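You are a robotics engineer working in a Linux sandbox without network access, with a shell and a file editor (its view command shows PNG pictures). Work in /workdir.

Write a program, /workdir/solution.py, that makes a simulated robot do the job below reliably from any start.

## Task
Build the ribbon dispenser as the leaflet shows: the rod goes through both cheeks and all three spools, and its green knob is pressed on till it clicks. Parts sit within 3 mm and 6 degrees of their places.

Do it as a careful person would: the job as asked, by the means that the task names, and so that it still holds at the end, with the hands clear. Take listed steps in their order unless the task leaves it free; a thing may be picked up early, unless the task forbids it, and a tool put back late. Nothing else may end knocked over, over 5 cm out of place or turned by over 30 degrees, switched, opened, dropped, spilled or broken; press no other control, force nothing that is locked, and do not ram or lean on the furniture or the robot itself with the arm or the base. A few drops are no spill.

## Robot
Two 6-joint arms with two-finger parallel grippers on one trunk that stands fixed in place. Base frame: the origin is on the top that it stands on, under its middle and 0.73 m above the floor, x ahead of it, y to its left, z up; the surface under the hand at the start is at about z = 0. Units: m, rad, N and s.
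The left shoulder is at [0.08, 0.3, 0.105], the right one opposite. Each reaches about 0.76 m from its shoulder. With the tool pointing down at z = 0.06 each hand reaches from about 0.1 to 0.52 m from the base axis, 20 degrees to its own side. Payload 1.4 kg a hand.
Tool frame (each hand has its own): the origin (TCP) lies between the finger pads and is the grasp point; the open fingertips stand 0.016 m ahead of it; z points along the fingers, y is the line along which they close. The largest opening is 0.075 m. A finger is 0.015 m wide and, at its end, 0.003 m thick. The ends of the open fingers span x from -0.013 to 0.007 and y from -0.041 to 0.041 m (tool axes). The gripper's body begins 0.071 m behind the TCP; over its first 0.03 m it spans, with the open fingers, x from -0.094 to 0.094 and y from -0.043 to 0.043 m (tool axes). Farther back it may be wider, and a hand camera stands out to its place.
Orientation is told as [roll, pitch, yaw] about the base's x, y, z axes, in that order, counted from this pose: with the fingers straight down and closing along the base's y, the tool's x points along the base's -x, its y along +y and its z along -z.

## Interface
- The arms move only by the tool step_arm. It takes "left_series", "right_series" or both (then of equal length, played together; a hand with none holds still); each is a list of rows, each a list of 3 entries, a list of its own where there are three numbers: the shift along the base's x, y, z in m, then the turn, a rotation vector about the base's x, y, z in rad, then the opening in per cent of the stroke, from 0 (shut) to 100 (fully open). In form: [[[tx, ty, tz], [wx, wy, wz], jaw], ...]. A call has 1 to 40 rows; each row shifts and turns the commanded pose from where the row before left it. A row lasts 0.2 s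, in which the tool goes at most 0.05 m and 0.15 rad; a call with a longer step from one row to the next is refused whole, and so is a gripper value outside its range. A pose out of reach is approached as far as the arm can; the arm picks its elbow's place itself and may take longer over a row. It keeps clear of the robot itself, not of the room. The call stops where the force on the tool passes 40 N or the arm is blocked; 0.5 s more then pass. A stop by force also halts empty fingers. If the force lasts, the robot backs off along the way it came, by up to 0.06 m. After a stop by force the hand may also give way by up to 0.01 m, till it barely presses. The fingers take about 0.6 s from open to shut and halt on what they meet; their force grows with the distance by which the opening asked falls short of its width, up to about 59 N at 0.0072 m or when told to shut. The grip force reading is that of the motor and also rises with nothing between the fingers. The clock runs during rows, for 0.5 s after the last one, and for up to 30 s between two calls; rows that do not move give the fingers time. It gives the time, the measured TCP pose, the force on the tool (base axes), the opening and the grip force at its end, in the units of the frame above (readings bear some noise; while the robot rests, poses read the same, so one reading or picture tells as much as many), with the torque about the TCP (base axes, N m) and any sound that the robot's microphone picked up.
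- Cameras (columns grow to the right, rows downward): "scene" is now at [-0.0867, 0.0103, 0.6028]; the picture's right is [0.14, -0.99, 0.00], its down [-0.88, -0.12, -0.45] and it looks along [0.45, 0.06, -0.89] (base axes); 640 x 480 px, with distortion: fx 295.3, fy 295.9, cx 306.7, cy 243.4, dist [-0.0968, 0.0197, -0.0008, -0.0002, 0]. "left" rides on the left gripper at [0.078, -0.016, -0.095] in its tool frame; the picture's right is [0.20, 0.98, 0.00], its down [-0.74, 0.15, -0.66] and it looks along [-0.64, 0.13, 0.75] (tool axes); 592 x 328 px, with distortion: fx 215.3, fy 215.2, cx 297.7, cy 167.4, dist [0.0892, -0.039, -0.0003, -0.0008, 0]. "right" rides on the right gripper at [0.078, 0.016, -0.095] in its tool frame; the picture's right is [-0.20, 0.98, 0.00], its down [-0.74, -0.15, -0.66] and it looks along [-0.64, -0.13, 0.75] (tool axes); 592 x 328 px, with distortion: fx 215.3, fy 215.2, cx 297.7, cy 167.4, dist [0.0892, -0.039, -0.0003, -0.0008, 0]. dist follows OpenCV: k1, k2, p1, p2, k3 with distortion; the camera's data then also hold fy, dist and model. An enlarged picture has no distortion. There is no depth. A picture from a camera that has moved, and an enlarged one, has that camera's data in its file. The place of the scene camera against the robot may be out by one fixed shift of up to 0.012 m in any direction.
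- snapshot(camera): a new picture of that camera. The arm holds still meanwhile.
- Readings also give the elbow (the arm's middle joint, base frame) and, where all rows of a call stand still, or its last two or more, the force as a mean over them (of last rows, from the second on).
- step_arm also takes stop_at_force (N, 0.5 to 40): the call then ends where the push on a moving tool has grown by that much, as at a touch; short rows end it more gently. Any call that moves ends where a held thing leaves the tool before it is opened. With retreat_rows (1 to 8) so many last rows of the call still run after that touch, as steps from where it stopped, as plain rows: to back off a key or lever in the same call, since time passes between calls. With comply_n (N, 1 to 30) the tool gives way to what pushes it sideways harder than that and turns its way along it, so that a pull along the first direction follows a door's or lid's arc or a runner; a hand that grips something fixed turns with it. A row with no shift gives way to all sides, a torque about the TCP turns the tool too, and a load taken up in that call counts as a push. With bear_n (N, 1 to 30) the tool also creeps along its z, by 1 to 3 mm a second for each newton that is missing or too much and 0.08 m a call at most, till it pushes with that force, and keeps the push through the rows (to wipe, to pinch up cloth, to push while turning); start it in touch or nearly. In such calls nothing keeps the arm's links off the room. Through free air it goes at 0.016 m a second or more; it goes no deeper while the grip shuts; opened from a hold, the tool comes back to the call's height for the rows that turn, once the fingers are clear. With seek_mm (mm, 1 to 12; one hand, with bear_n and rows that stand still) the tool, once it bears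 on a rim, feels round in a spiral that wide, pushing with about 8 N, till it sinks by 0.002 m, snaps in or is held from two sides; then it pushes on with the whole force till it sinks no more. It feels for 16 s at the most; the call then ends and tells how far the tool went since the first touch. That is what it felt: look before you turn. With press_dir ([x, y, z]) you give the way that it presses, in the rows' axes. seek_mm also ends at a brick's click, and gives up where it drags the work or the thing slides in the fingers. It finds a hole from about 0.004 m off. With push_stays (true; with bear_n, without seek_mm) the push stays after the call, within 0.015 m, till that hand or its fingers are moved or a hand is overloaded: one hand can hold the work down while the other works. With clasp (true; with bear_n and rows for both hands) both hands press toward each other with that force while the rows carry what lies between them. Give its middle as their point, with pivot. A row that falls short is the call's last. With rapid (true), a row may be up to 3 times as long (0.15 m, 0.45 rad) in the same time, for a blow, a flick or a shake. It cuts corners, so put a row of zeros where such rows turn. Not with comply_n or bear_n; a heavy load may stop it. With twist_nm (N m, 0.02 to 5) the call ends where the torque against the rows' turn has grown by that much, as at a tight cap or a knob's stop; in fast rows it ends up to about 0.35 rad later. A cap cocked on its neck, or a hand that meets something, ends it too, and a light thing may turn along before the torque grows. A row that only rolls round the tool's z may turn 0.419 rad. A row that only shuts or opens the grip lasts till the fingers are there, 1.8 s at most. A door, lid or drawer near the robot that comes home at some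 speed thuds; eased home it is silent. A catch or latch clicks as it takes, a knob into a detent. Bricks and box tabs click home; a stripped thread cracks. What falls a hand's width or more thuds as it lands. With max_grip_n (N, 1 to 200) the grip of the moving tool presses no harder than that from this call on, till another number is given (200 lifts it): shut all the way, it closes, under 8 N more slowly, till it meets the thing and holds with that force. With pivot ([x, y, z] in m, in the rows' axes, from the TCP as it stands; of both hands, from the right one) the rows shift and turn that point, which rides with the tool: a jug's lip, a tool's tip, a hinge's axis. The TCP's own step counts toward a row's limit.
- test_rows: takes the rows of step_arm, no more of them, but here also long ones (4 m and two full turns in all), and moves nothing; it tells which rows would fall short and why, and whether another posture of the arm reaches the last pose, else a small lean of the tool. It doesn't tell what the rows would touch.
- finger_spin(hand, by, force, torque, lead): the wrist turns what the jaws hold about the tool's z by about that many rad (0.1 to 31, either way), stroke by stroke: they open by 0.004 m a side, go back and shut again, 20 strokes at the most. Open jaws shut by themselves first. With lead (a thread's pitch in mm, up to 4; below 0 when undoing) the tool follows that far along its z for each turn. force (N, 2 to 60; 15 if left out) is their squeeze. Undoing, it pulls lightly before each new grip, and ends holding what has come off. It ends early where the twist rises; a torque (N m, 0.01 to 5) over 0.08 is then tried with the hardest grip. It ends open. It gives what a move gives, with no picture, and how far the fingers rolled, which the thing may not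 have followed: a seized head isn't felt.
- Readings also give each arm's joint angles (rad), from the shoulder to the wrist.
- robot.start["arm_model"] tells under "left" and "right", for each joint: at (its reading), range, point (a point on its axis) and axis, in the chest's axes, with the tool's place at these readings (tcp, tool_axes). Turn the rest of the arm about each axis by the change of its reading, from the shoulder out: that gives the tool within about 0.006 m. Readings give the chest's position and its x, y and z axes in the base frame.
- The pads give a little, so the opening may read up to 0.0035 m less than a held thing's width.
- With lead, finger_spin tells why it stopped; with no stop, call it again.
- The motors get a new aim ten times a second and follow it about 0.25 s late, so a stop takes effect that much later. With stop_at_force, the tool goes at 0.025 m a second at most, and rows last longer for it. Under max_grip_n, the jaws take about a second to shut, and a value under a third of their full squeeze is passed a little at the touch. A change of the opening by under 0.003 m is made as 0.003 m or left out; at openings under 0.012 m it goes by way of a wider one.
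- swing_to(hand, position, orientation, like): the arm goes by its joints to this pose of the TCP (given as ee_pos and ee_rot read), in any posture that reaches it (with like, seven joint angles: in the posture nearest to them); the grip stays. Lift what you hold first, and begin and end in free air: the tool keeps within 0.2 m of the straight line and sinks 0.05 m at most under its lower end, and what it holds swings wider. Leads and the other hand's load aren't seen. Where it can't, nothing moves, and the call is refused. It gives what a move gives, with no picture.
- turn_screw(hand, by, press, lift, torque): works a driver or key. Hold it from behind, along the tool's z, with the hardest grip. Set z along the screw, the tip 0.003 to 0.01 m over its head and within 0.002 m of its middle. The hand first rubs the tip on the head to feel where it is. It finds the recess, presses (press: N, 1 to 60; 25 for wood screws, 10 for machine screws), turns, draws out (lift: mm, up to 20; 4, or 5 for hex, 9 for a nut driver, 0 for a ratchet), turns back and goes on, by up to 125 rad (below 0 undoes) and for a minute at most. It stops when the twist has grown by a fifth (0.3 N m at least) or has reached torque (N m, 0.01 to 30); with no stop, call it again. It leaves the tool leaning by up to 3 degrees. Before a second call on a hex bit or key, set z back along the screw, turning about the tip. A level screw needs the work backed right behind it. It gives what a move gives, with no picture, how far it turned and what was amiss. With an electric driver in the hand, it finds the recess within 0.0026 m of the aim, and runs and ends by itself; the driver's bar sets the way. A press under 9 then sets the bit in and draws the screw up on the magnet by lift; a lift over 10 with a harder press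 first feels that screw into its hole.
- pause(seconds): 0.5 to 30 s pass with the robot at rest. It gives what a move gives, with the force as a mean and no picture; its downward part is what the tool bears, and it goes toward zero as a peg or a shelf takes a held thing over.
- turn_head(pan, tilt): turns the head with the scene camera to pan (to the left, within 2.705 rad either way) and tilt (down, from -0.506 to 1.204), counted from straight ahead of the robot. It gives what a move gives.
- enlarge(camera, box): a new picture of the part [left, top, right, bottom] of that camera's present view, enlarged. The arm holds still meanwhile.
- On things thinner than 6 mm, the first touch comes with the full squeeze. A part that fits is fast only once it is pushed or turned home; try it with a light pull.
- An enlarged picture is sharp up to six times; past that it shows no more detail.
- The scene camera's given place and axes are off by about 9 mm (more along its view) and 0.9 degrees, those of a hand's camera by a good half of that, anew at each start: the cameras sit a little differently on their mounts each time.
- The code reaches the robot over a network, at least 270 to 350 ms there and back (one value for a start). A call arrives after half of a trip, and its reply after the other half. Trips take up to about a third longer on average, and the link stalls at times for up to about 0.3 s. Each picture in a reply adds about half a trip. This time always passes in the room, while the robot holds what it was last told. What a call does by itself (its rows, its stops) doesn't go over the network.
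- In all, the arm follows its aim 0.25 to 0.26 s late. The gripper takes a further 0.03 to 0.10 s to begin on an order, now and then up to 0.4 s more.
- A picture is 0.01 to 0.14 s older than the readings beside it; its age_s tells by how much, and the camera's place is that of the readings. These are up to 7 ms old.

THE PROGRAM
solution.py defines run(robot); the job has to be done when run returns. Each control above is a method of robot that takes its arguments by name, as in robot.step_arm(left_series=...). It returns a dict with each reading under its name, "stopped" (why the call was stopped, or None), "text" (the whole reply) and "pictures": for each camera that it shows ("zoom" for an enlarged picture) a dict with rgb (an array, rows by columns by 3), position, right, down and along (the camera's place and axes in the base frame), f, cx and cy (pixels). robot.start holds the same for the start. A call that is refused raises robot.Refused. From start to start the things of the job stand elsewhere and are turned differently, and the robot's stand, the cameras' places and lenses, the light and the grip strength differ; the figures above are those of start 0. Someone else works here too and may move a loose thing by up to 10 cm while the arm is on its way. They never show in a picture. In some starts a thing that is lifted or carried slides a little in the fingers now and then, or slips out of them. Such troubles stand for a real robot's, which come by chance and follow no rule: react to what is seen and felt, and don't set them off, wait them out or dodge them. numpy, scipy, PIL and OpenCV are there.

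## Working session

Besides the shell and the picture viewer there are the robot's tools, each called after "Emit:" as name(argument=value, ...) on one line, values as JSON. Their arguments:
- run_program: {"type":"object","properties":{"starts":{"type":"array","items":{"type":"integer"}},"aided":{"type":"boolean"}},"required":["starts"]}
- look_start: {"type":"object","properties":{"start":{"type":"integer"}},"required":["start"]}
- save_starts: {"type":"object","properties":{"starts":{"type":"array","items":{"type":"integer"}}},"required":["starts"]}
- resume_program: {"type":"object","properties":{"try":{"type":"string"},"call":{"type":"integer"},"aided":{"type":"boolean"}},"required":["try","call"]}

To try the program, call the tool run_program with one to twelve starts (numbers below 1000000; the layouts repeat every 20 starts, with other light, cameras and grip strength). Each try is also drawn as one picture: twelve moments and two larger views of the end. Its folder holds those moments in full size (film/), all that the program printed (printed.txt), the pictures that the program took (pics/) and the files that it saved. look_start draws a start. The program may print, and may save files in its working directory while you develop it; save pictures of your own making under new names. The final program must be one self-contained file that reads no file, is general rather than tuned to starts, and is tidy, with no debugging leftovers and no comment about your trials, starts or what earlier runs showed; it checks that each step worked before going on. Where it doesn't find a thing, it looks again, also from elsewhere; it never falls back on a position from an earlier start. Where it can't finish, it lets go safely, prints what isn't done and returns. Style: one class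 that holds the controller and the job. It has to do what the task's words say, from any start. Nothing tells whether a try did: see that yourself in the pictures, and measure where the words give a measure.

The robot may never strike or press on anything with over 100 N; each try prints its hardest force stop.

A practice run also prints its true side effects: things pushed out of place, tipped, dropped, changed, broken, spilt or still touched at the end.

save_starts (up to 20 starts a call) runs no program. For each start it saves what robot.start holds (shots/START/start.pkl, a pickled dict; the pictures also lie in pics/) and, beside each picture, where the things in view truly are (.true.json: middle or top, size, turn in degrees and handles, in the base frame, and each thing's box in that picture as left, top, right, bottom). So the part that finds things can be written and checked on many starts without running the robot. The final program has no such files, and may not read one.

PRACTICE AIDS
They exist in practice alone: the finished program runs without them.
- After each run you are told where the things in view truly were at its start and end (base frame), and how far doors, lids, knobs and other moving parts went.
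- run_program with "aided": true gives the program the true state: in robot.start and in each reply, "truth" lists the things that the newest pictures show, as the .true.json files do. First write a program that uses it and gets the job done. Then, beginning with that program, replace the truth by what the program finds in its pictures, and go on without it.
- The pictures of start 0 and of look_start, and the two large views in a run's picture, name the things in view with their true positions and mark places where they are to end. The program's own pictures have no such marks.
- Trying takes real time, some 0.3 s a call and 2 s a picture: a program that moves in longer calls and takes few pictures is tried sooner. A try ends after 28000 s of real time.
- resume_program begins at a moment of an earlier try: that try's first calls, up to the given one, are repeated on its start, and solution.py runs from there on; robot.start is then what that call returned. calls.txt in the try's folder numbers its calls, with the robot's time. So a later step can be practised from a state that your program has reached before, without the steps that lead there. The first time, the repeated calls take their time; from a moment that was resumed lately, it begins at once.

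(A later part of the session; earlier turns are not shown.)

```bash
cd /workdir && sed -n 255,272p src/g_control.py; echo ......; sed -n 518,860p src/g_control.py
```

```text
        for part in parts:
            lock_on(views, [part], scene, part, [width * part.slack for width in (1, 2.5, 1, 2.5, 4)])
            part.expected = part.local
        refine(views, things, scene, (4, 3, 2.5), things + hands)
        note(fit_report(views, things, scene))
        for name, hand in self.hands.items():
            if any(hand is other for other in hands):
                self.learn_errors(name)
        if root.name in BOARDS:
            root.local = frame(root.local[:3, 3] * [1, 1, 0], rot(Z * heading(root.local[:3, 0])))
        root.expected = root.local
        for part in parts:
            if is_amiss(part):
                raise RuntimeError(f"the {part.name} is not where it was")

    def lose(self, part):
        """Takes a part out of the model till it is found again."""
        self.lost.setdefault(part.name, where(part))
......
        room = table_room(self.view("scene"))
        for pose in table_places(name, points):
            if room[tuple(((apply(pose, points)[:, :2] - MAP_LOW) / CELL).astype(int).T)].min() > 0.018:
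                yield None, pose

    def lift(self, name, carry):
        note("carry", name, carry.hand, carry.cost, "grip", self.grips[name].index(carry.grip) if 0 else [g is carry.grip for g in self.grips[name]].index(True), carry.opening)
        self.park(other_hand(carry.hand))
        self.pick(name, carry)
        self.go(carry.hand, [raised(self.hands[carry.hand].local, 0.02)], 0.005)

    def set_down(self, hand, holder, place):
        """Lowers the hand's load to a place on a holder or on the table till it bears there, and lets it go."""
        load = self.hands[hand].load
        self.go(hand, self.route(hand, self.tool_for(hand, raised(where(holder) @ place, HOVER)), 0.13))
        self.settle(hand, self.tool_for(hand, raised(where(holder) @ place, HOVER - 0.01)))
        if holder is not None:
            self.look(["scene", hand], holder, load)
        pose = where(holder) @ place
        for up in np.arange(9, -16, -3) * MM:
            self.go(hand, [self.tool_for(hand, raised(pose, up))], 0.003)
            if where(load)[2, 3] > pose[2, 3] + up + 3 * MM:
                break
        attach(load, holder, pose, LOOSE if holder is None else IN_TROUGH)
        self.release(hand)

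    def bring_near(self, name, goal, hands):
        """Puts a part where one of these hands can take it in a grip that suits its goal, or else nearer to that."""
        self.park(*HANDS)
        takes, plans = self.takes(name, where(self.things[name]), HANDS, False), []
        for rank, (holder, place) in zip(range(150), self.stations(name)):
            carry = self.best_carry(name, takes, where(holder) @ place)
            if carry:
                onward = self.best_carry(name, self.takes(name, carry.goal, hands, True), goal)
                plans.append((carry.cost + (onward.cost if onward else 100) + (holder is None) + 0.02 * rank, carry, holder))
            if sum(plan[0] < 100 for plan in plans) == 10:
                break
        if not plans:
            raise RuntimeError(f"the {name} is out of reach")
        _, carry, holder = min(plans, key=lambda plan: plan[0])
        note("station", name, carry.hand, holder and holder.name, carry.goal[:3, 3] / MM, carry.goal[:3, 0], np.sort([plan[0] for plan in plans])[:6])
        self.lift(name, carry)
        self.set_down(carry.hand, holder, inverse(where(holder)) @ carry.goal)
        self.take_stock()

    def fetch(self, name, seat, hands):
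        """Picks a part up in a grip that suits this pose in the base's frame; gives the hand and the pose."""
        base = self.things["base"]
        for _ in range(3):
            carry = self.best_carry(name, self.takes(name, where(self.things[name]), hands, True), where(base) @ seat)
            if carry:
                seat = inverse(where(base)) @ carry.goal
                self.lift(name, carry)
                return carry.hand, seat
            self.bring_near(name, where(base) @ seat, hands)
        raise RuntimeError(f"the {name} cannot be taken in a grip that suits its place")

    def lower_cheek(self, hand, holder, seat):
        """Sets one corner of the tab into the slot, feeling across for it, then rights the cheek and pushes it home."""
        corner = frame(np.array([0, 20, -HOLE - TAB]) * MM)
        goal, outward = where(holder) @ seat @ corner, np.sign(seat[0, 3] * seat[0, 0])

        def poses(*stops):
            return [self.tool_for(hand, goal @ frame(np.array([x * outward, y, z]) * MM, rot(-X * lean * DEG))
                                  @ inverse(corner)) for x, y, z, lean in stops]

        self.go(hand, poses((1.5, -3, 28, 9)), 0.005)
        for across in (0.5, -1.2, 2, -2.5):
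            self.go(hand, poses((across, -3, 14, 9), (across, -3, 5.5, 9)), 0.002, shake=0.008)
            note("   corner", show(twist_to(frame(), inverse(goal) @ where(self.hands[hand].load) @ corner)))
            if (inverse(goal) @ where(self.hands[hand].load) @ corner)[2, 3] < 8 * MM:
                break
        self.go(hand, poses((0, 3.5, 6, 9), (0, 3.5, 5, 3), (0, 3, 1, 1), (0, -2, -3, -1), (0, 0, -3, 0)), 0.0015, shake=0.008)

    def insert(self, hand, holder, seat, cameras):
        """Sets a cheek into a slot or a spool into its bay, and lets it go once it is seen to sit there."""
        load = self.hands[hand].load
        self.go(hand, self.route(hand, self.tool_for(hand, raised(where(holder) @ seat, HOVER + 0.005)), 0.14))
        if other_hand(hand) in cameras:
            self.watch(other_hand(hand))
        for _ in range(5):
            self.settle(hand, self.tool_for(hand, raised(where(holder) @ seat, HOVER)))
            self.look(cameras, holder, load)
            if load.name in CHEEKS:
                self.lower_cheek(hand, holder, seat)
            else:
                path = [self.tool_for(hand, raised(where(holder) @ seat, up * MM)) for up in (25, -2.5)]
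                self.go(hand, path, 0.003, shake=0.008)
            self.go(hand, [self.hands[hand].local], 0.004)
            self.look(cameras, holder, load)
            miss = twist_to(where(holder) @ seat, where(load))
            note("SEAT", load.name, show(miss))
            if np.linalg.norm(miss[:3]) < 3 * MM and miss[2] < 1.5 * MM:
                attach(load, holder, where(holder) @ seat, SEATED[load.name])
                return self.release(hand)
        raise RuntimeError(f"the {load.name} does not go into its place")

    def fit_part(self, name):
        hand, seat = self.fetch(name, frame((PLACES[name], 0, AXIS)), HANDS)
        self.insert(hand, self.things["base"], seat, CAMERAS)

    def rod_at(self, tip, aside=(0, 0)):
        """The right tool's pose that holds the rod's tip at this x and this far aside from the axis (mm).

        The head is kept a little high: the near cheek rises with it, where a low head would lever the tip up."""
        swing = rot(np.cross(-X, [0, aside[0], aside[1] - 1.5]) * MM / ROD)
        place = frame((tip * MM + ROD, 0, AXIS + 1.7 * MM), swing @ self.hands["right"].roll)
        return self.tool_for("right", where(self.things["base"]) @ place)

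    def rod_tip(self):
        """Where the rod's tip is: along the dispenser's axis and off it (mm)."""
        return (apply(self.in_base("rod"), -ROD * X) - AXIS * Z) / MM

    def slide(self, hand, pose_at, start, end, aside):
        """Leads a hand along the dispenser's axis in short steps, so that it keeps its line."""
        for x in np.linspace(start, end, 2 + int(abs(end - start) / 3))[1:]:
            self.settle(hand, pose_at(x, aside), 0.0)

    def slide_rod(self, tip, aside=(0, 0), cameras=("scene", "left")):
        self.slide("right", self.rod_at, self.rod_tip()[0], tip, aside)
        self.look(cameras, self.things["base"], self.things["rod"])
        note("TIP", tip, aside, self.rod_tip(), self.in_base("rod")[1:3, 0] / DEG, self.things["base"].local[:2, 3] / MM)
        return self.rod_tip()[0] < tip + 3.5

    def push_rod(self):
        """Pushes the rod in hole by hole; where it misses one, it draws back and tries again a little aside."""
        hand = self.hands["right"]
        for before, behind in HOLES:
            if self.rod_tip()[0] < behind:
                continue
            for aside in PECKS:
                if self.rod_tip()[0] > before + 2:
                    self.slide_rod(before, aside)
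                sag = hand.sag.copy()
                if self.slide_rod(behind, aside):
                    break
                hand.sag = sag
                self.go("right", [self.rod_at(before + 8, aside)], 0.003)
            else:
                raise RuntimeError("the rod does not go through")
        self.slide_rod(-81)

    def rod_entered(self):
        tip = self.rod_tip()
        return -95 < tip[0] < 72 and np.linalg.norm(tip[1:]) < 8 and self.in_base("rod")[0, 0] > 0.97

    def hold_rod(self):
        """Takes the rod by its head as it lies in the holes."""
        pose = where(self.things["rod"])
        carry = self.best_carry("rod", self.takes("rod", pose, ["right"], True), pose)
        if not carry:
            raise RuntimeError("the rod's head is out of reach")
        self.pick("rod", carry)
        self.hands["right"].roll = turn_between(self.in_base("rod")[:3, 0], X) @ self.in_base("rod")[:3, :3]

    def thread_rod(self):
        base, rod, entered = self.things["base"], self.things["rod"], self.rod_entered()
        if entered:
            self.hold_rod()
        else:
            self.hands["right"].roll = self.fetch("rod", frame((0.088 + ROD, 0, AXIS)), ["right"])[1][:3, :3]
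            self.go("right", self.route("right", self.rod_at(100), 0.09))
        self.hands["left"].opening = STROKE
        beyond = frame(np.minimum(base.local[:3, 3] + [0.12, 0.02, 0.12], 0.38), tool_axes(-115, 35))
        self.go("left", self.route("left", beyond), 0.04)
        checkpoint(self, "rod held")
        for tip in [self.rod_tip()[0]] if entered else (92, 83, 75):
            self.slide_rod(tip, cameras=CAMERAS)
        rod.slack = ROD_GUIDED
        self.push_rod()
        attach(rod, base, where(base) @ frame((PLACES["rod"] + 2 * MM, 0, ROD_HEIGHT)), IN_HOLES)
        self.release("right")

    def knob_at(self, depth, aside=(0, 0)):
        """The left tool's pose that holds the knob this deep on the rod's tip, and this far from the axis (mm)."""
        place = frame(np.array([self.rod_tip()[0] + depth - 11, *aside]) * MM + AXIS * Z, self.hands["left"].roll)
        return self.tool_for("left", where(self.things["base"]) @ place)

    def knob_depth(self):
        note("KNOB", apply(self.in_base("rod"), -ROD * X) / MM - [0, 0, AXIS / MM], apply(self.in_base("knob"), 11 * MM * X) / MM - [0, 0, AXIS / MM], self.in_base("knob")[1:3, 0] / DEG, self.things["base"].local[:2, 3] / MM)
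        return apply(self.in_base("knob"), 11 * MM * X)[0] / MM - self.rod_tip()[0]

    def slip_knob_on(self):
        """Tries the knob's mouth on the rod's tip and round it till it slips on."""
        hand, base, rod, knob = self.hands["left"], *(self.things[name] for name in ("base", "rod", "knob"))
        for aside in PECKS:
            self.settle("left", self.knob_at(-13, aside))
            self.look(["scene", "left"], base, rod, knob)
            self.slide("left", self.knob_at, self.knob_depth(), -4, aside)
            self.look(["scene", "left"], base, rod, knob)
            sag = hand.sag.copy()
            self.slide("left", self.knob_at, self.knob_depth(), 6, aside)
            if self.knob_depth() > 3:
                return
            hand.sag = sag
        raise RuntimeError("the knob does not find the rod's tip")

    def squeeze(self):
        """Presses the hands toward each other, harder and harder till the knob clicks, and keeps them in line."""
        along = where(self.things["base"])[:3, 0]
        goals = {name: hand.local for name, hand in self.hands.items()}
        sags = {name: hand.sag.copy() for name, hand in self.hands.items()}
        force, rise, self.clicked = 0.0, 2.0, False
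        while force > 0 or rise > 0:
            force = max(force + rise, 0)
            for name, hand in self.hands.items():
                stray = twist_to(goals[name], hand.local)
                ahead = np.r_[along * (stray[:3] @ along), 0, 0, 0]
                goals[name] = nudge(goals[name], ahead * (name == "left"))
                hand.sag, hand.push = hand.sag + 0.4 * (stray - ahead), along * force * hand.side
            pressed = self.move({name: [goal] for name, goal in goals.items()}, 0.005)
            note("PRESS", force, *[show(twist_to(goals[name], self.hands[name].local)) for name in HANDS])
            self.clicked |= any(sound in str(self.reading.get("heard")) for sound in ("snap", "click"))
            if self.clicked or force >= 30 or not pressed:
                force, rise = force * pressed, -4.0
        for name, hand in self.hands.items():
            hand.sag, hand.push = sags[name], np.zeros(3)

    def press_knob(self):
        base, rod, knob = (self.things[name] for name in ("base", "rod", "knob"))
        _, seat = self.fetch("knob", frame((PLACES["knob"] - 0.025, 0, AXIS)), ["left"])
        self.hands["left"].roll = seat[:3, :3]
        self.go("left", self.route("left", self.knob_at(-30)))
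        self.hold_rod()
        rod.slack, short = ROD_GUIDED, self.in_base("rod")[0, 3] - PLACES["rod"] + MM
        self.go("right", [nudge(self.hands["right"].local, np.r_[-short * where(base)[:3, 0], 0, 0, 0])], 0.002, shake=0.01)
        checkpoint(self, "both held")
        self.slip_knob_on()
        self.squeeze()
        if not self.clicked:
            raise RuntimeError("the knob does not click")
        for part in (rod, knob):
            attach(part, base, where(base) @ frame((PLACES[part.name] + MM, 0, ROD_HEIGHT)), IN_HOLES)
        self.release(*HANDS)

    def missing(self):
        """The parts that are still to be fitted, in their order."""
        return [name for name in PLACES if name not in self.things or self.things[name].parent is not self.things["base"]
                or abs(self.in_base(name)[0, 3] - PLACES[name]) > 7 * MM or name == "knob" and not self.clicked]

    def build(self):
        self.place_base()
        for name in self.missing():
            checkpoint(self, name)
            if name == "rod":
                self.thread_rod()
            elif name == "knob":
                self.press_knob()
            else:
                self.fit_part(name)

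    def misfits(self):
        """Measures the dispenser from above and from both ends; gives the parts that are off their places."""
        parts = [self.things[name] for name in PLACES]
        for hand in HANDS:
            self.watch(hand)
        for part in parts:
            part.slack = slack(1.5, (2 * (part.name in CHEEKS), 2, 2))
        self.look(CAMERAS, self.things["base"])
        self.park(*HANDS)
        places = {name: self.in_base(name) for name in PLACES}
        note("FINAL", *[name + show(np.r_[place[:3, 3] - (PLACES[name], 0, AXIS), 0, place[1:3, 0]]) for name, place in places.items()])
        return [name for name, place in places.items() if is_amiss(self.things[name]) or abs(place[0, 0]) < np.cos(6 * DEG)
                or np.linalg.norm(place[:3, 3] - (PLACES[name], 0, AXIS)) > 3 * MM]

    # ------------------------------------------------------------ setbacks

    def draw_out(self, hand):
        """Draws the rod or the knob back along the dispenser's axis till it is free."""
        load, along = self.hands[hand].load, where(self.things["base"])[:3, 0]
        if load.name == "rod" and self.rod_entered():
            self.slide(hand, self.rod_at, self.rod_tip()[0], 85, (0, 0))
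        elif load.name == "knob" and np.linalg.norm(self.in_base("knob")[:3, 3] - (PLACES["knob"], 0, AXIS)) < 0.025:
            self.go(hand, [nudge(self.hands[hand].local, np.r_[-0.025 * along, 0, 0, 0])], 0.002)

    def put_back(self, hand, by_sight):
        """Returns the hand's load to where it was taken, by sight or else by touch alone."""
        load, (holder, place), base = self.hands[hand].load, self.hands[hand].source, self.things["base"]
        if load.name == "rod" and self.rod_entered() and (holder is base or not by_sight):
            attach(load, base, where(load), IN_HOLES)
            return self.release(hand)
        self.draw_out(hand)
        if load is base:
            self.go(hand, [raised(self.hands[hand].local, -where(base)[2, 3])], 0.004)
        elif not by_sight:
            self.set_down(hand, None, where(holder) @ place)
        elif holder is not None and (load.name in CHEEKS or holder is base):
            self.insert(hand, holder, place, ("scene", hand))
        else:
            self.set_down(hand, holder, place)

    def let_go(self):
        """Frees both hands after a setback; what has got away from them is marked as lost."""
        for name, hand in self.hands.items():
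            hand.sag, hand.push, hand.sighted = np.zeros(6), np.zeros(3), frame()
            if hand.load is None and hand.local[2, 3] < 0.1:
                self.release(name)
        self.park(*[name for name, hand in self.hands.items() if hand.load is None])
        for name, hand in self.hands.items():
            for by_sight in (True, False):
                try:
                    if self.holds(name):
                        self.go(name, [hand.local], 0.004)
                        self.put_back(name, by_sight)
                except (RuntimeError, self.robot.Refused) as setback:
                    note("TROUBLE in put_back:", setback)
                    print(f"While putting back: {setback}.")
            if hand.load is self.things.get("base") and hand.load is not None:
                pose = where(hand.load)
                attach(hand.load, None, frame(pose[:3, 3] * [1, 1, 0], rot(Z * heading(pose[:3, 0]))), ON_TABLE)
            elif hand.load is not None:
                self.lose(hand.load)
            if hand.load is not None:
                self.release(name)
            self.park(name)

    def work(self):
        """Builds the dispenser; after each setback it frees the hands, takes stock and goes on from what it finds."""
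        for attempt in range(ATTEMPTS):
            try:
                if self.overview is None:
                    self.calibrate((0.0, 0.12, -0.12)[attempt % 3])
                    self.survey()
                else:
                    self.take_stock()
                if not self.missing():
                    misfits = self.misfits()
                    print(f"Not seen to sit right: {', '.join(misfits)}." if misfits else "The dispenser is built.")
                    return
                self.build()
            except (RuntimeError, ValueError, IndexError, self.robot.Refused) as setback:
                note("TROUBLE", repr(setback), trace_text(setback))
                checkpoint(self, "trouble")
                print(f"Setback: {setback}.")
                self.let_go()
        self.park(*HANDS)
        print(f"Not done: {', '.join(self.missing()) or 'the last check'}.")


def run(robot):
    DispenserBuilder(robot).work()
```

```bash
cd /workdir && cat src/f_plan.py src/b_shapes.py dev/s.sh
```

```text
# ---------------------------------------------------------------- where parts wait and where they go

ON_TABLE = slack((3, 3, 0.2), (0.1, 0.1, 2))
SHIFTED = slack((10, 10, 0), (0, 0, 5))
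IN_SLOT = slack(0.4, (0.7, 2, 0.7))
IN_BAY = slack(0.5, (0, 1, 1))
IN_TROUGH = slack((5, 1, 1), (0, 2, 2))
IN_HOLES = slack((3, 0.5, 0.5), (0, 0.3, 0.3))
ROD_GUIDED = slack((0.15, 0.5, 0.5), (0, 0.7, 0.2))
LOOSE = slack(4, 3)
TUMBLED = slack(3, 10)
UNSIGHTED = slack(8, 3)
MOST_SAG = slack((5, 5, 12), 1.5)
WAITING = {"cheek 1": ("rack", (26, 0, 15 + HOLE), IN_SLOT), "cheek 2": ("rack", (-26, 0, 15 + HOLE), IN_SLOT),
           "red": ("spool rest", (56, 0, 36), IN_TROUGH), "yellow": ("spool rest", (-60, 0, 36), IN_TROUGH),
           "blue": ("spool rest", (-4, 0, 36), IN_TROUGH), "rod": ("rod rest", (79.5, 26, 22.5), IN_TROUGH),
           "knob": ("rod rest", (-70, -24, 22), IN_TROUGH)}
PLACES = {"cheek 1": -SLOT, "cheek 2": SLOT, **{colour: bay * MM for colour, (_, bay) in SPOOLS.items()},
          "rod": 0.081, "knob": -0.083}
SEATED = {name: IN_SLOT if name in CHEEKS else IN_BAY if name in SPOOLS else IN_HOLES for name in PLACES}
ATTEMPTS = 14
WORK_SPOT, WORK_YAW = np.array([0.22, 0.02]), -90 * DEG
HOVER = 0.035
HOLES = ((75, 63), (54, 42), (23, 11), (-14, -26), (-57, -69))     # the rod's tip before and behind each (mm)
PECKS = ((0, 0), (0, 0), (0, -1.3), (0, 1.3), (-1.3, 0), (1.3, 0), (0, -2.8), (0, 2.8), (-2.8, 0), (2.8, 0))


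def raised(pose, height):
    return nudge(pose, [0, 0, height, 0, 0, 0])


def grips(name):
    """Ways to hold a part: the tool's pose in the part's frame. The final ones serve to fit the part.

    The first family of each part suits it as it waits in its holder, the others as it may lie after a fall."""
    def family(yaws, tilts, spot, pad, width, final, cost=0.0, play=0.7):
        return [SimpleNamespace(pose=frame((spot - tool_axes(yaw, tilt) @ pad) * MM, tool_axes(yaw, tilt)), cost=cost,
                                width=width * MM, final=final, play=play, tilt=35 * (final and name in ("rod", "knob")))
                for yaw in yaws for tilt in tilts]
    faces, sides = (90, -90), (0, 180)
    if name == "base":
        return family(sides, (0, 15), (0, 0, PLATE + 3), (3, 0, 16), 54, True)
    if name in CHEEKS:
        return family((90,), (-20, -10, 0, 10, 20, 30), (0, 0, 12), (-3, 0, 3), 8, True) + \
            family((90,), (-55, -35, 45, 60), (0, 0, 10), (-3, 0, 3), 8, True, 1) + \
            family((90,), (-102, 102), (0, 0, -10), (-3, 0, 10), 8, False) + \
            family((0,), (-48, -25, 25, 52), (0, 0, -8), (2.4, 0, 16.5), 53, True, 4, 4) + \
            family((0,), (-110, -90, -70, 70, 90, 110), (0, 0, -8), (2.4, 0, 14.4), 53, False, 0, 4)
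    if name in SPOOLS:
        return family((90,), (0,), (0, 0, 15), (-2, 0, 0), SPOOLS[name][0], True) + \
            family((0,), (-48, -25, 0), (0, 0, 0), (2, 0, 11), 53, True, 2, 3) + \
            family((0,), (25, 52), (0, 0, 0), (-3, 0, 8), 53, True, 2, 3) + \
            family((0,), (70, 90, 110), (0, 0, 0), (0, 0, 10), 53, False, 0, 3)
    if name == "rod":
        return family((180,), (35,), (2, 0, 0), (1, 0, 8), 24, True) + \
            [grip for x in (30, 55, 80) for grip in family(sides, (-20, 0, 20, 35), (-x, 0, 0), (1, 0, 12), 10, False, x / 40)]
    return family((0,), (35,), (-1, 0, 0), (2, 0, 10), 24, True) + \
        family(faces, (0,), (0, 0, 0), (0, 0, 10), 22, False) + \
        family(sides, (-43, -15, 0, 20, 47), (0, 0, 0), (0, 0, 10), 24, False)


def equivalents(name, pose):
    """The poses in which a part looks the same."""
    if name in CHEEKS:
        return [pose, pose @ frame(axes=rot(Z * np.pi))]
    if name == "base":
        return [pose]
    turns = [pose @ frame(axes=rot(X * turn)) for turn in np.arange(0, 360, 10) * DEG]
    return turns + [turn @ frame(axes=rot(Z * np.pi)) for turn in turns] * (name in SPOOLS)


def holder_places(name):
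    """Poses on the holders into which a part can be lowered."""
    holder, place, _ = WAITING[name]
    places = [(holder, place, 0)] * (name not in CHEEKS)
    if name == "knob":
        places += [("rack", (x, 0, 26.2), yaw) for x in (-26, 26) for yaw in (90, -90)]
    return [(holder, frame(np.array(place) * MM, rot(Z * yaw * DEG))) for holder, place, yaw in places]


def table_places(name, points):
    """Poses on the table from which a part with these points may suit a hand, the handiest first."""
    if name == "rod":
        handy, ways = (0.3, -0.2), [(Y * -2.6, yaw) for yaw in (-105, -135, -80)]
    elif name == "knob":
        handy, ways = (0.33, 0.05), [(Y * 0, yaw) for yaw in (-70, -40, -100)]
    elif name in SPOOLS:
        handy, ways = (0.28, 0), [(Y * 90, 0), (Y * 0, 45), (Y * 0, -45)]
    else:
        handy, ways = (0.28, 0), [(Y * 90, 125), (Y * 90, -125), (Y * 90, 180), (X * 102, -45), (X * 102, -135)]
    turns = [rot(Z * yaw * DEG) @ rot(lean * DEG) for lean, yaw in ways]
    spots = grid(np.arange(0.12, 0.45, 0.03), np.arange(-0.4, 0.3, 0.03))
    spots = spots[np.argsort(np.linalg.norm((spots - handy) * [1, 0.6], axis=1))]
    return [frame((*spot, -(points @ turn[2]).min()), turn) for spot in spots for turn in turns]


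def hand_points(gap, camera):
    """Points spread through a hand, for testing what it would touch."""
    return np.vstack([(part.corners[:, None] * share + part.corners * (1 - share))[np.triu_indices(len(part.corners))]
                      for part in hand_shape(gap, camera).solids for share in (0.3, 0.7)])


def board_gaps(spots, yaws, obstacles):
    """For the base at each spot and yaw, its distance to each obstacle (middle, yaw, half size, height)."""
    gaps = []
    for middle, yaw, half, _ in obstacles:
        offset, turn = spots - middle, yaws - yaw
        mixing = np.abs([np.cos(turn), np.sin(turn)])
        apart = [np.abs(offset[..., 0] * np.cos(along + k * np.pi / 2) + offset[..., 1] * np.sin(along + k * np.pi / 2))
                 - own[k] - other[0] * mixing[k] - other[1] * mixing[1 - k]
                 for along, own, other in ((yaws, np.array(BOARDS["base"]) * MM, half),
                                           (yaw, half, np.array(BOARDS["base"]) * MM)) for k in (0, 1)]
        gaps.append(np.max(np.broadcast_arrays(*apart), 0))
    return np.stack(gaps, -1)


def work_place(obstacles):
    """Where the base is free and lies across between the arms, with the knob's end on the left: x, y and yaw."""
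    places = grid(np.arange(0.13, 0.33, 0.005), np.arange(-0.08, 0.12, 0.005), WORK_YAW + np.arange(-20, 21, 5) * DEG)
    room = board_gaps(places[:, :2], places[:, 2], obstacles).min(-1)
    cost = np.linalg.norm((places[:, :2] - WORK_SPOT) * [1, 1.5], axis=1) + 0.15 * np.abs(places[:, 2] - WORK_YAW)
    return places[np.argmin(cost + 4 * np.maximum(0, 0.02 - room))]


def base_way(start, end, obstacles):
    """Places from start to end that keep the base off the obstacles, or else over the lowest; and their heights."""
    vias = grid(np.arange(0.1, 0.34, 0.02), np.arange(-0.16, 0.17, 0.02), [0, 0.15, 0.5], [0, 0.15, 0.5])
    turn = end[2] - start[2]
    stops = [np.broadcast_to(start, (len(vias), 3)), np.c_[vias[:, :2], start[2] + turn * vias[:, 2]],
             np.c_[vias[:, :2], end[2] - turn * vias[:, 3]], np.broadcast_to(end, (len(vias), 3))]
    ways = np.concatenate([np.linspace(a, b, 13, axis=1)[:, 1:] for a, b in zip(stops, stops[1:])], 1)
    gaps = board_gaps(ways[..., :2], ways[..., 2], obstacles)
    tops = np.array([obstacle[3] for obstacle in obstacles])
    length = np.linalg.norm(vias[:, :2] - start[:2], axis=1) + np.linalg.norm(vias[:, :2] - end[:2], axis=1)
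    best = np.argmin((ramp(gaps, 0.025, -0.01) ** 2 * tops).sum((1, 2)) + 0.1 * length)
    return ways[best], ((gaps[best] < 0.008) * tops).max(-1)


# Every part has its x axis along the rod, pointing from the knob's end to the black head's end.

PLATE = 18.0
HOLE = 30.6
TAB = 10.0
AXIS = (PLATE + HOLE) * MM
ROD_HEIGHT = AXIS - 0.8 * MM
SLOT = 66.0 * MM
ROD = 163.0 * MM     # from the middle of the head to the tip
SPOOLS = {"red": (30, -34), "yellow": (24, 6), "blue": (18, 40)}     # width and middle of the bay
CHEEKS = ("cheek 1", "cheek 2")
BOARDS = {"base": (85, 40), "rod rest": (100, 45), "rack": (42, 40), "spool rest": (85, 35)}


def trough(half_length, floor, bottom, outside):
    outline = [(floor, bottom), (outside, bottom), (outside, bottom + 14), (floor + 13.8, bottom + 14)]
    return [prism([(side * y, z) for y, z in outline], 0, -half_length, half_length, "wood") for side in (1, -1)]


def slots(x, z):
    return [drawn([(*p, z) for p in rectangle(4.25, 20.3, side * x)]) for side in (1, -1)]


def base_shape():
    outline = [(a * (80 + 5 * np.cos(t)), b * (35 + 5 * np.sin(t)))
               for a in (1, -1) for b in (1, -1) for t in np.linspace(0, np.pi / 2, 7)]
    section = mirrored([(6.05, PLATE), (6.05, PLATE + 12.8), (3.05, PLATE + 16.85)])
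    dividers = [prism([(x + dx, z) for dx, z in section], 1, -20, 20, "wood") for x in (-55.5, -12.5, 24.5, 55.5)]
    return union(prism(outline, 2, PLATE - 15.7, PLATE, "wood"), *trough(61.5, 8.35, PLATE, 27.05), *dividers,
                 *slots(66.05, PLATE))


def cheek_shape():
    arc = [(23.6 * np.cos(t), 23.6 * np.sin(t)) for t in np.linspace(11.8, 168.2, 25) * DEG]
    tab = mirrored([(20, -HOLE), (20, -HOLE - TAB)])
    return union(prism(arc + mirrored([(30.5, -HOLE)]), 0, -4, 4, "wood"), prism(tab, 0, -4, 4, "wood"),
                 drawn(ring(4, 5.8, 24)), drawn(ring(-4, 5.8, 24)))


def spool_shape(colour):
    half = SPOOLS[colour][0] / 2
    parts = [lathe([(1.3 - half, 25), (half - 1.3, 25)], colour)]
    for side in (1, -1):
        for radius, proud, paint in ((27, 0, "white"), (22.8, 0.02, colour), (13, 0.04, "white")):
            parts.append(lathe([(side * (half - 1.3), radius), (side * (half + proud), radius)], paint))
        parts.append(drawn(ring(side * half, 8, 24)))
    return union(*parts)


def rod_shape():
    return union(lathe([(-163, 3.5), (-161.5, 5), (-11, 5)], "wood"),
                 lathe([(-11, 10), (-9, 12), (7, 12), (11, 8)], "black"))


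def knob_shape():
    return union(lathe([(11, 10), (9, 12), (-7, 12), (-11, 8)], "green"), drawn(ring(11, 6.1, 24)))


def rod_rest_shape():
    blocks = [prism([(y + side * a, z) for a, z in section], 0, x - half, x + half, "wood", False)
              for x, y, half, section in ((-62, 26, 5, ((0, 4.5), (0, 16), (8, 24), (13, 24), (13, 4.5))),
                                          (34, 26, 5, ((0, 4.5), (0, 16), (8, 24), (13, 24), (13, 4.5))),
                                          (-70, -24, 9, ((0, 4.5), (10, 15), (15, 15), (15, 4.5))))
              for side in (1, -1)]
    return union(prism(rectangle(100, 45), 2, 0, 4.5, "wood"), *blocks)


def hand_shape(gap, camera):
    """Fingers, palm, wrist and camera in the tool's frame; only the fingertips' outline is for fitting."""
    sections = ((16, -2.9, 7.7, 2.0), (10, -8.8, 8.7, 2.9), (-5, -20.8, 8.4, 5.2), (-28, -36.2, 9.5, 12.3),
                (-58, -60, 10, 24.4))
    cube = apply(camera, [(x * MM, y * MM, z * MM) for x, y in rectangle(13, 13) for z in (-26, -1)]) / MM
    stalk = [end + [0, y, z] for y, z in rectangle(6, 6) for end in (cube.mean(0), np.array([-44, 0, -120]))]
    parts = [prism(rectangle(47, max(gap / 2 / MM + 25, 43), -37), 2, -85, -58, "black", False),
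             prism(rectangle(30, 30, -44), 2, -200, -85, "black", False),
             solid(cube, "black", False), solid(stalk, "black", False)]
    for side in (1, -1):
        for pair in zip(sections, sections[1:]):
            piece = solid([(x, side * (gap / 2 / MM + y), z)
                           for z, low, high, thick in pair for x in (low, high) for y in (0, thick)], "black")
            lengthwise = (np.abs(piece.edges[:, 5]) > 0.1) | (piece.edges[:, 2] > 15.9 * MM)
            piece.edges = piece.edges[lengthwise & (piece.edges[:, 2] > -28 * MM)]
            parts.append(piece)
    return union(*parts)


def stand_shape(shoulders):
    """The plates under the two arms, of which only the inner ends are for fitting, and the pole of the head."""
    outline = mirrored([(36, 94), (30, 100), (36, -94), (30, -100)])
    plates = union(*[prism(point[:2] / MM + outline, 2, 0, 2, "grey") for point in shoulders])
    plates.edges = plates.edges[np.abs(plates.edges[:, 1]) < abs(shoulders[0][1]) - 0.07]
    foot = [(y, z) for _, y, z in ring(0, 53, 16)]
    pole = [(x, y, z) for back, z in ((0, 45), (-80, 450)) for x, y in rectangle(20, 20, back)]
    return union(plates, prism(foot, 2, 0, 12, "other", False), prism(rectangle(36, 36), 2, 0, 45, "other", False),
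                 solid(pole, "other", False),
                 *[prism(rectangle(40, 40, *point[:2] / MM), 2, 2, 150, "other", False) for point in shoulders])


def all_shapes():
    shapes = {"base": base_shape(), "rod": rod_shape(), "knob": knob_shape(), "rod rest": rod_rest_shape(),
              "rack": union(prism(rectangle(42, 40), 2, 0, 15, "wood"), *slots(26, 15)),
              "spool rest": union(prism(rectangle(85, 35), 2, 0, 4, "wood"), *trough(85, 6.4, 4, 25))}
    shapes.update({name: cheek_shape() for name in CHEEKS})
    shapes.update({name: spool_shape(name) for name in SPOOLS})
    return shapes
#!/bin/bash
# s.sh RUN [pattern] [width]: summary of all starts of a run
for d in /workdir/runs/$1*; do echo "== $(basename $d)"; grep -E "${2:-TROUBLE|FINAL|FOUND|STOP|heard|station}" $d/log.txt | sed -E 's/ (red|yellow|blue):[^)]*\)//g; s/ +/ /g' | cut -c1-${3:-220}; grep -A30 Traceback $d/printed.txt | tail -4; done
```

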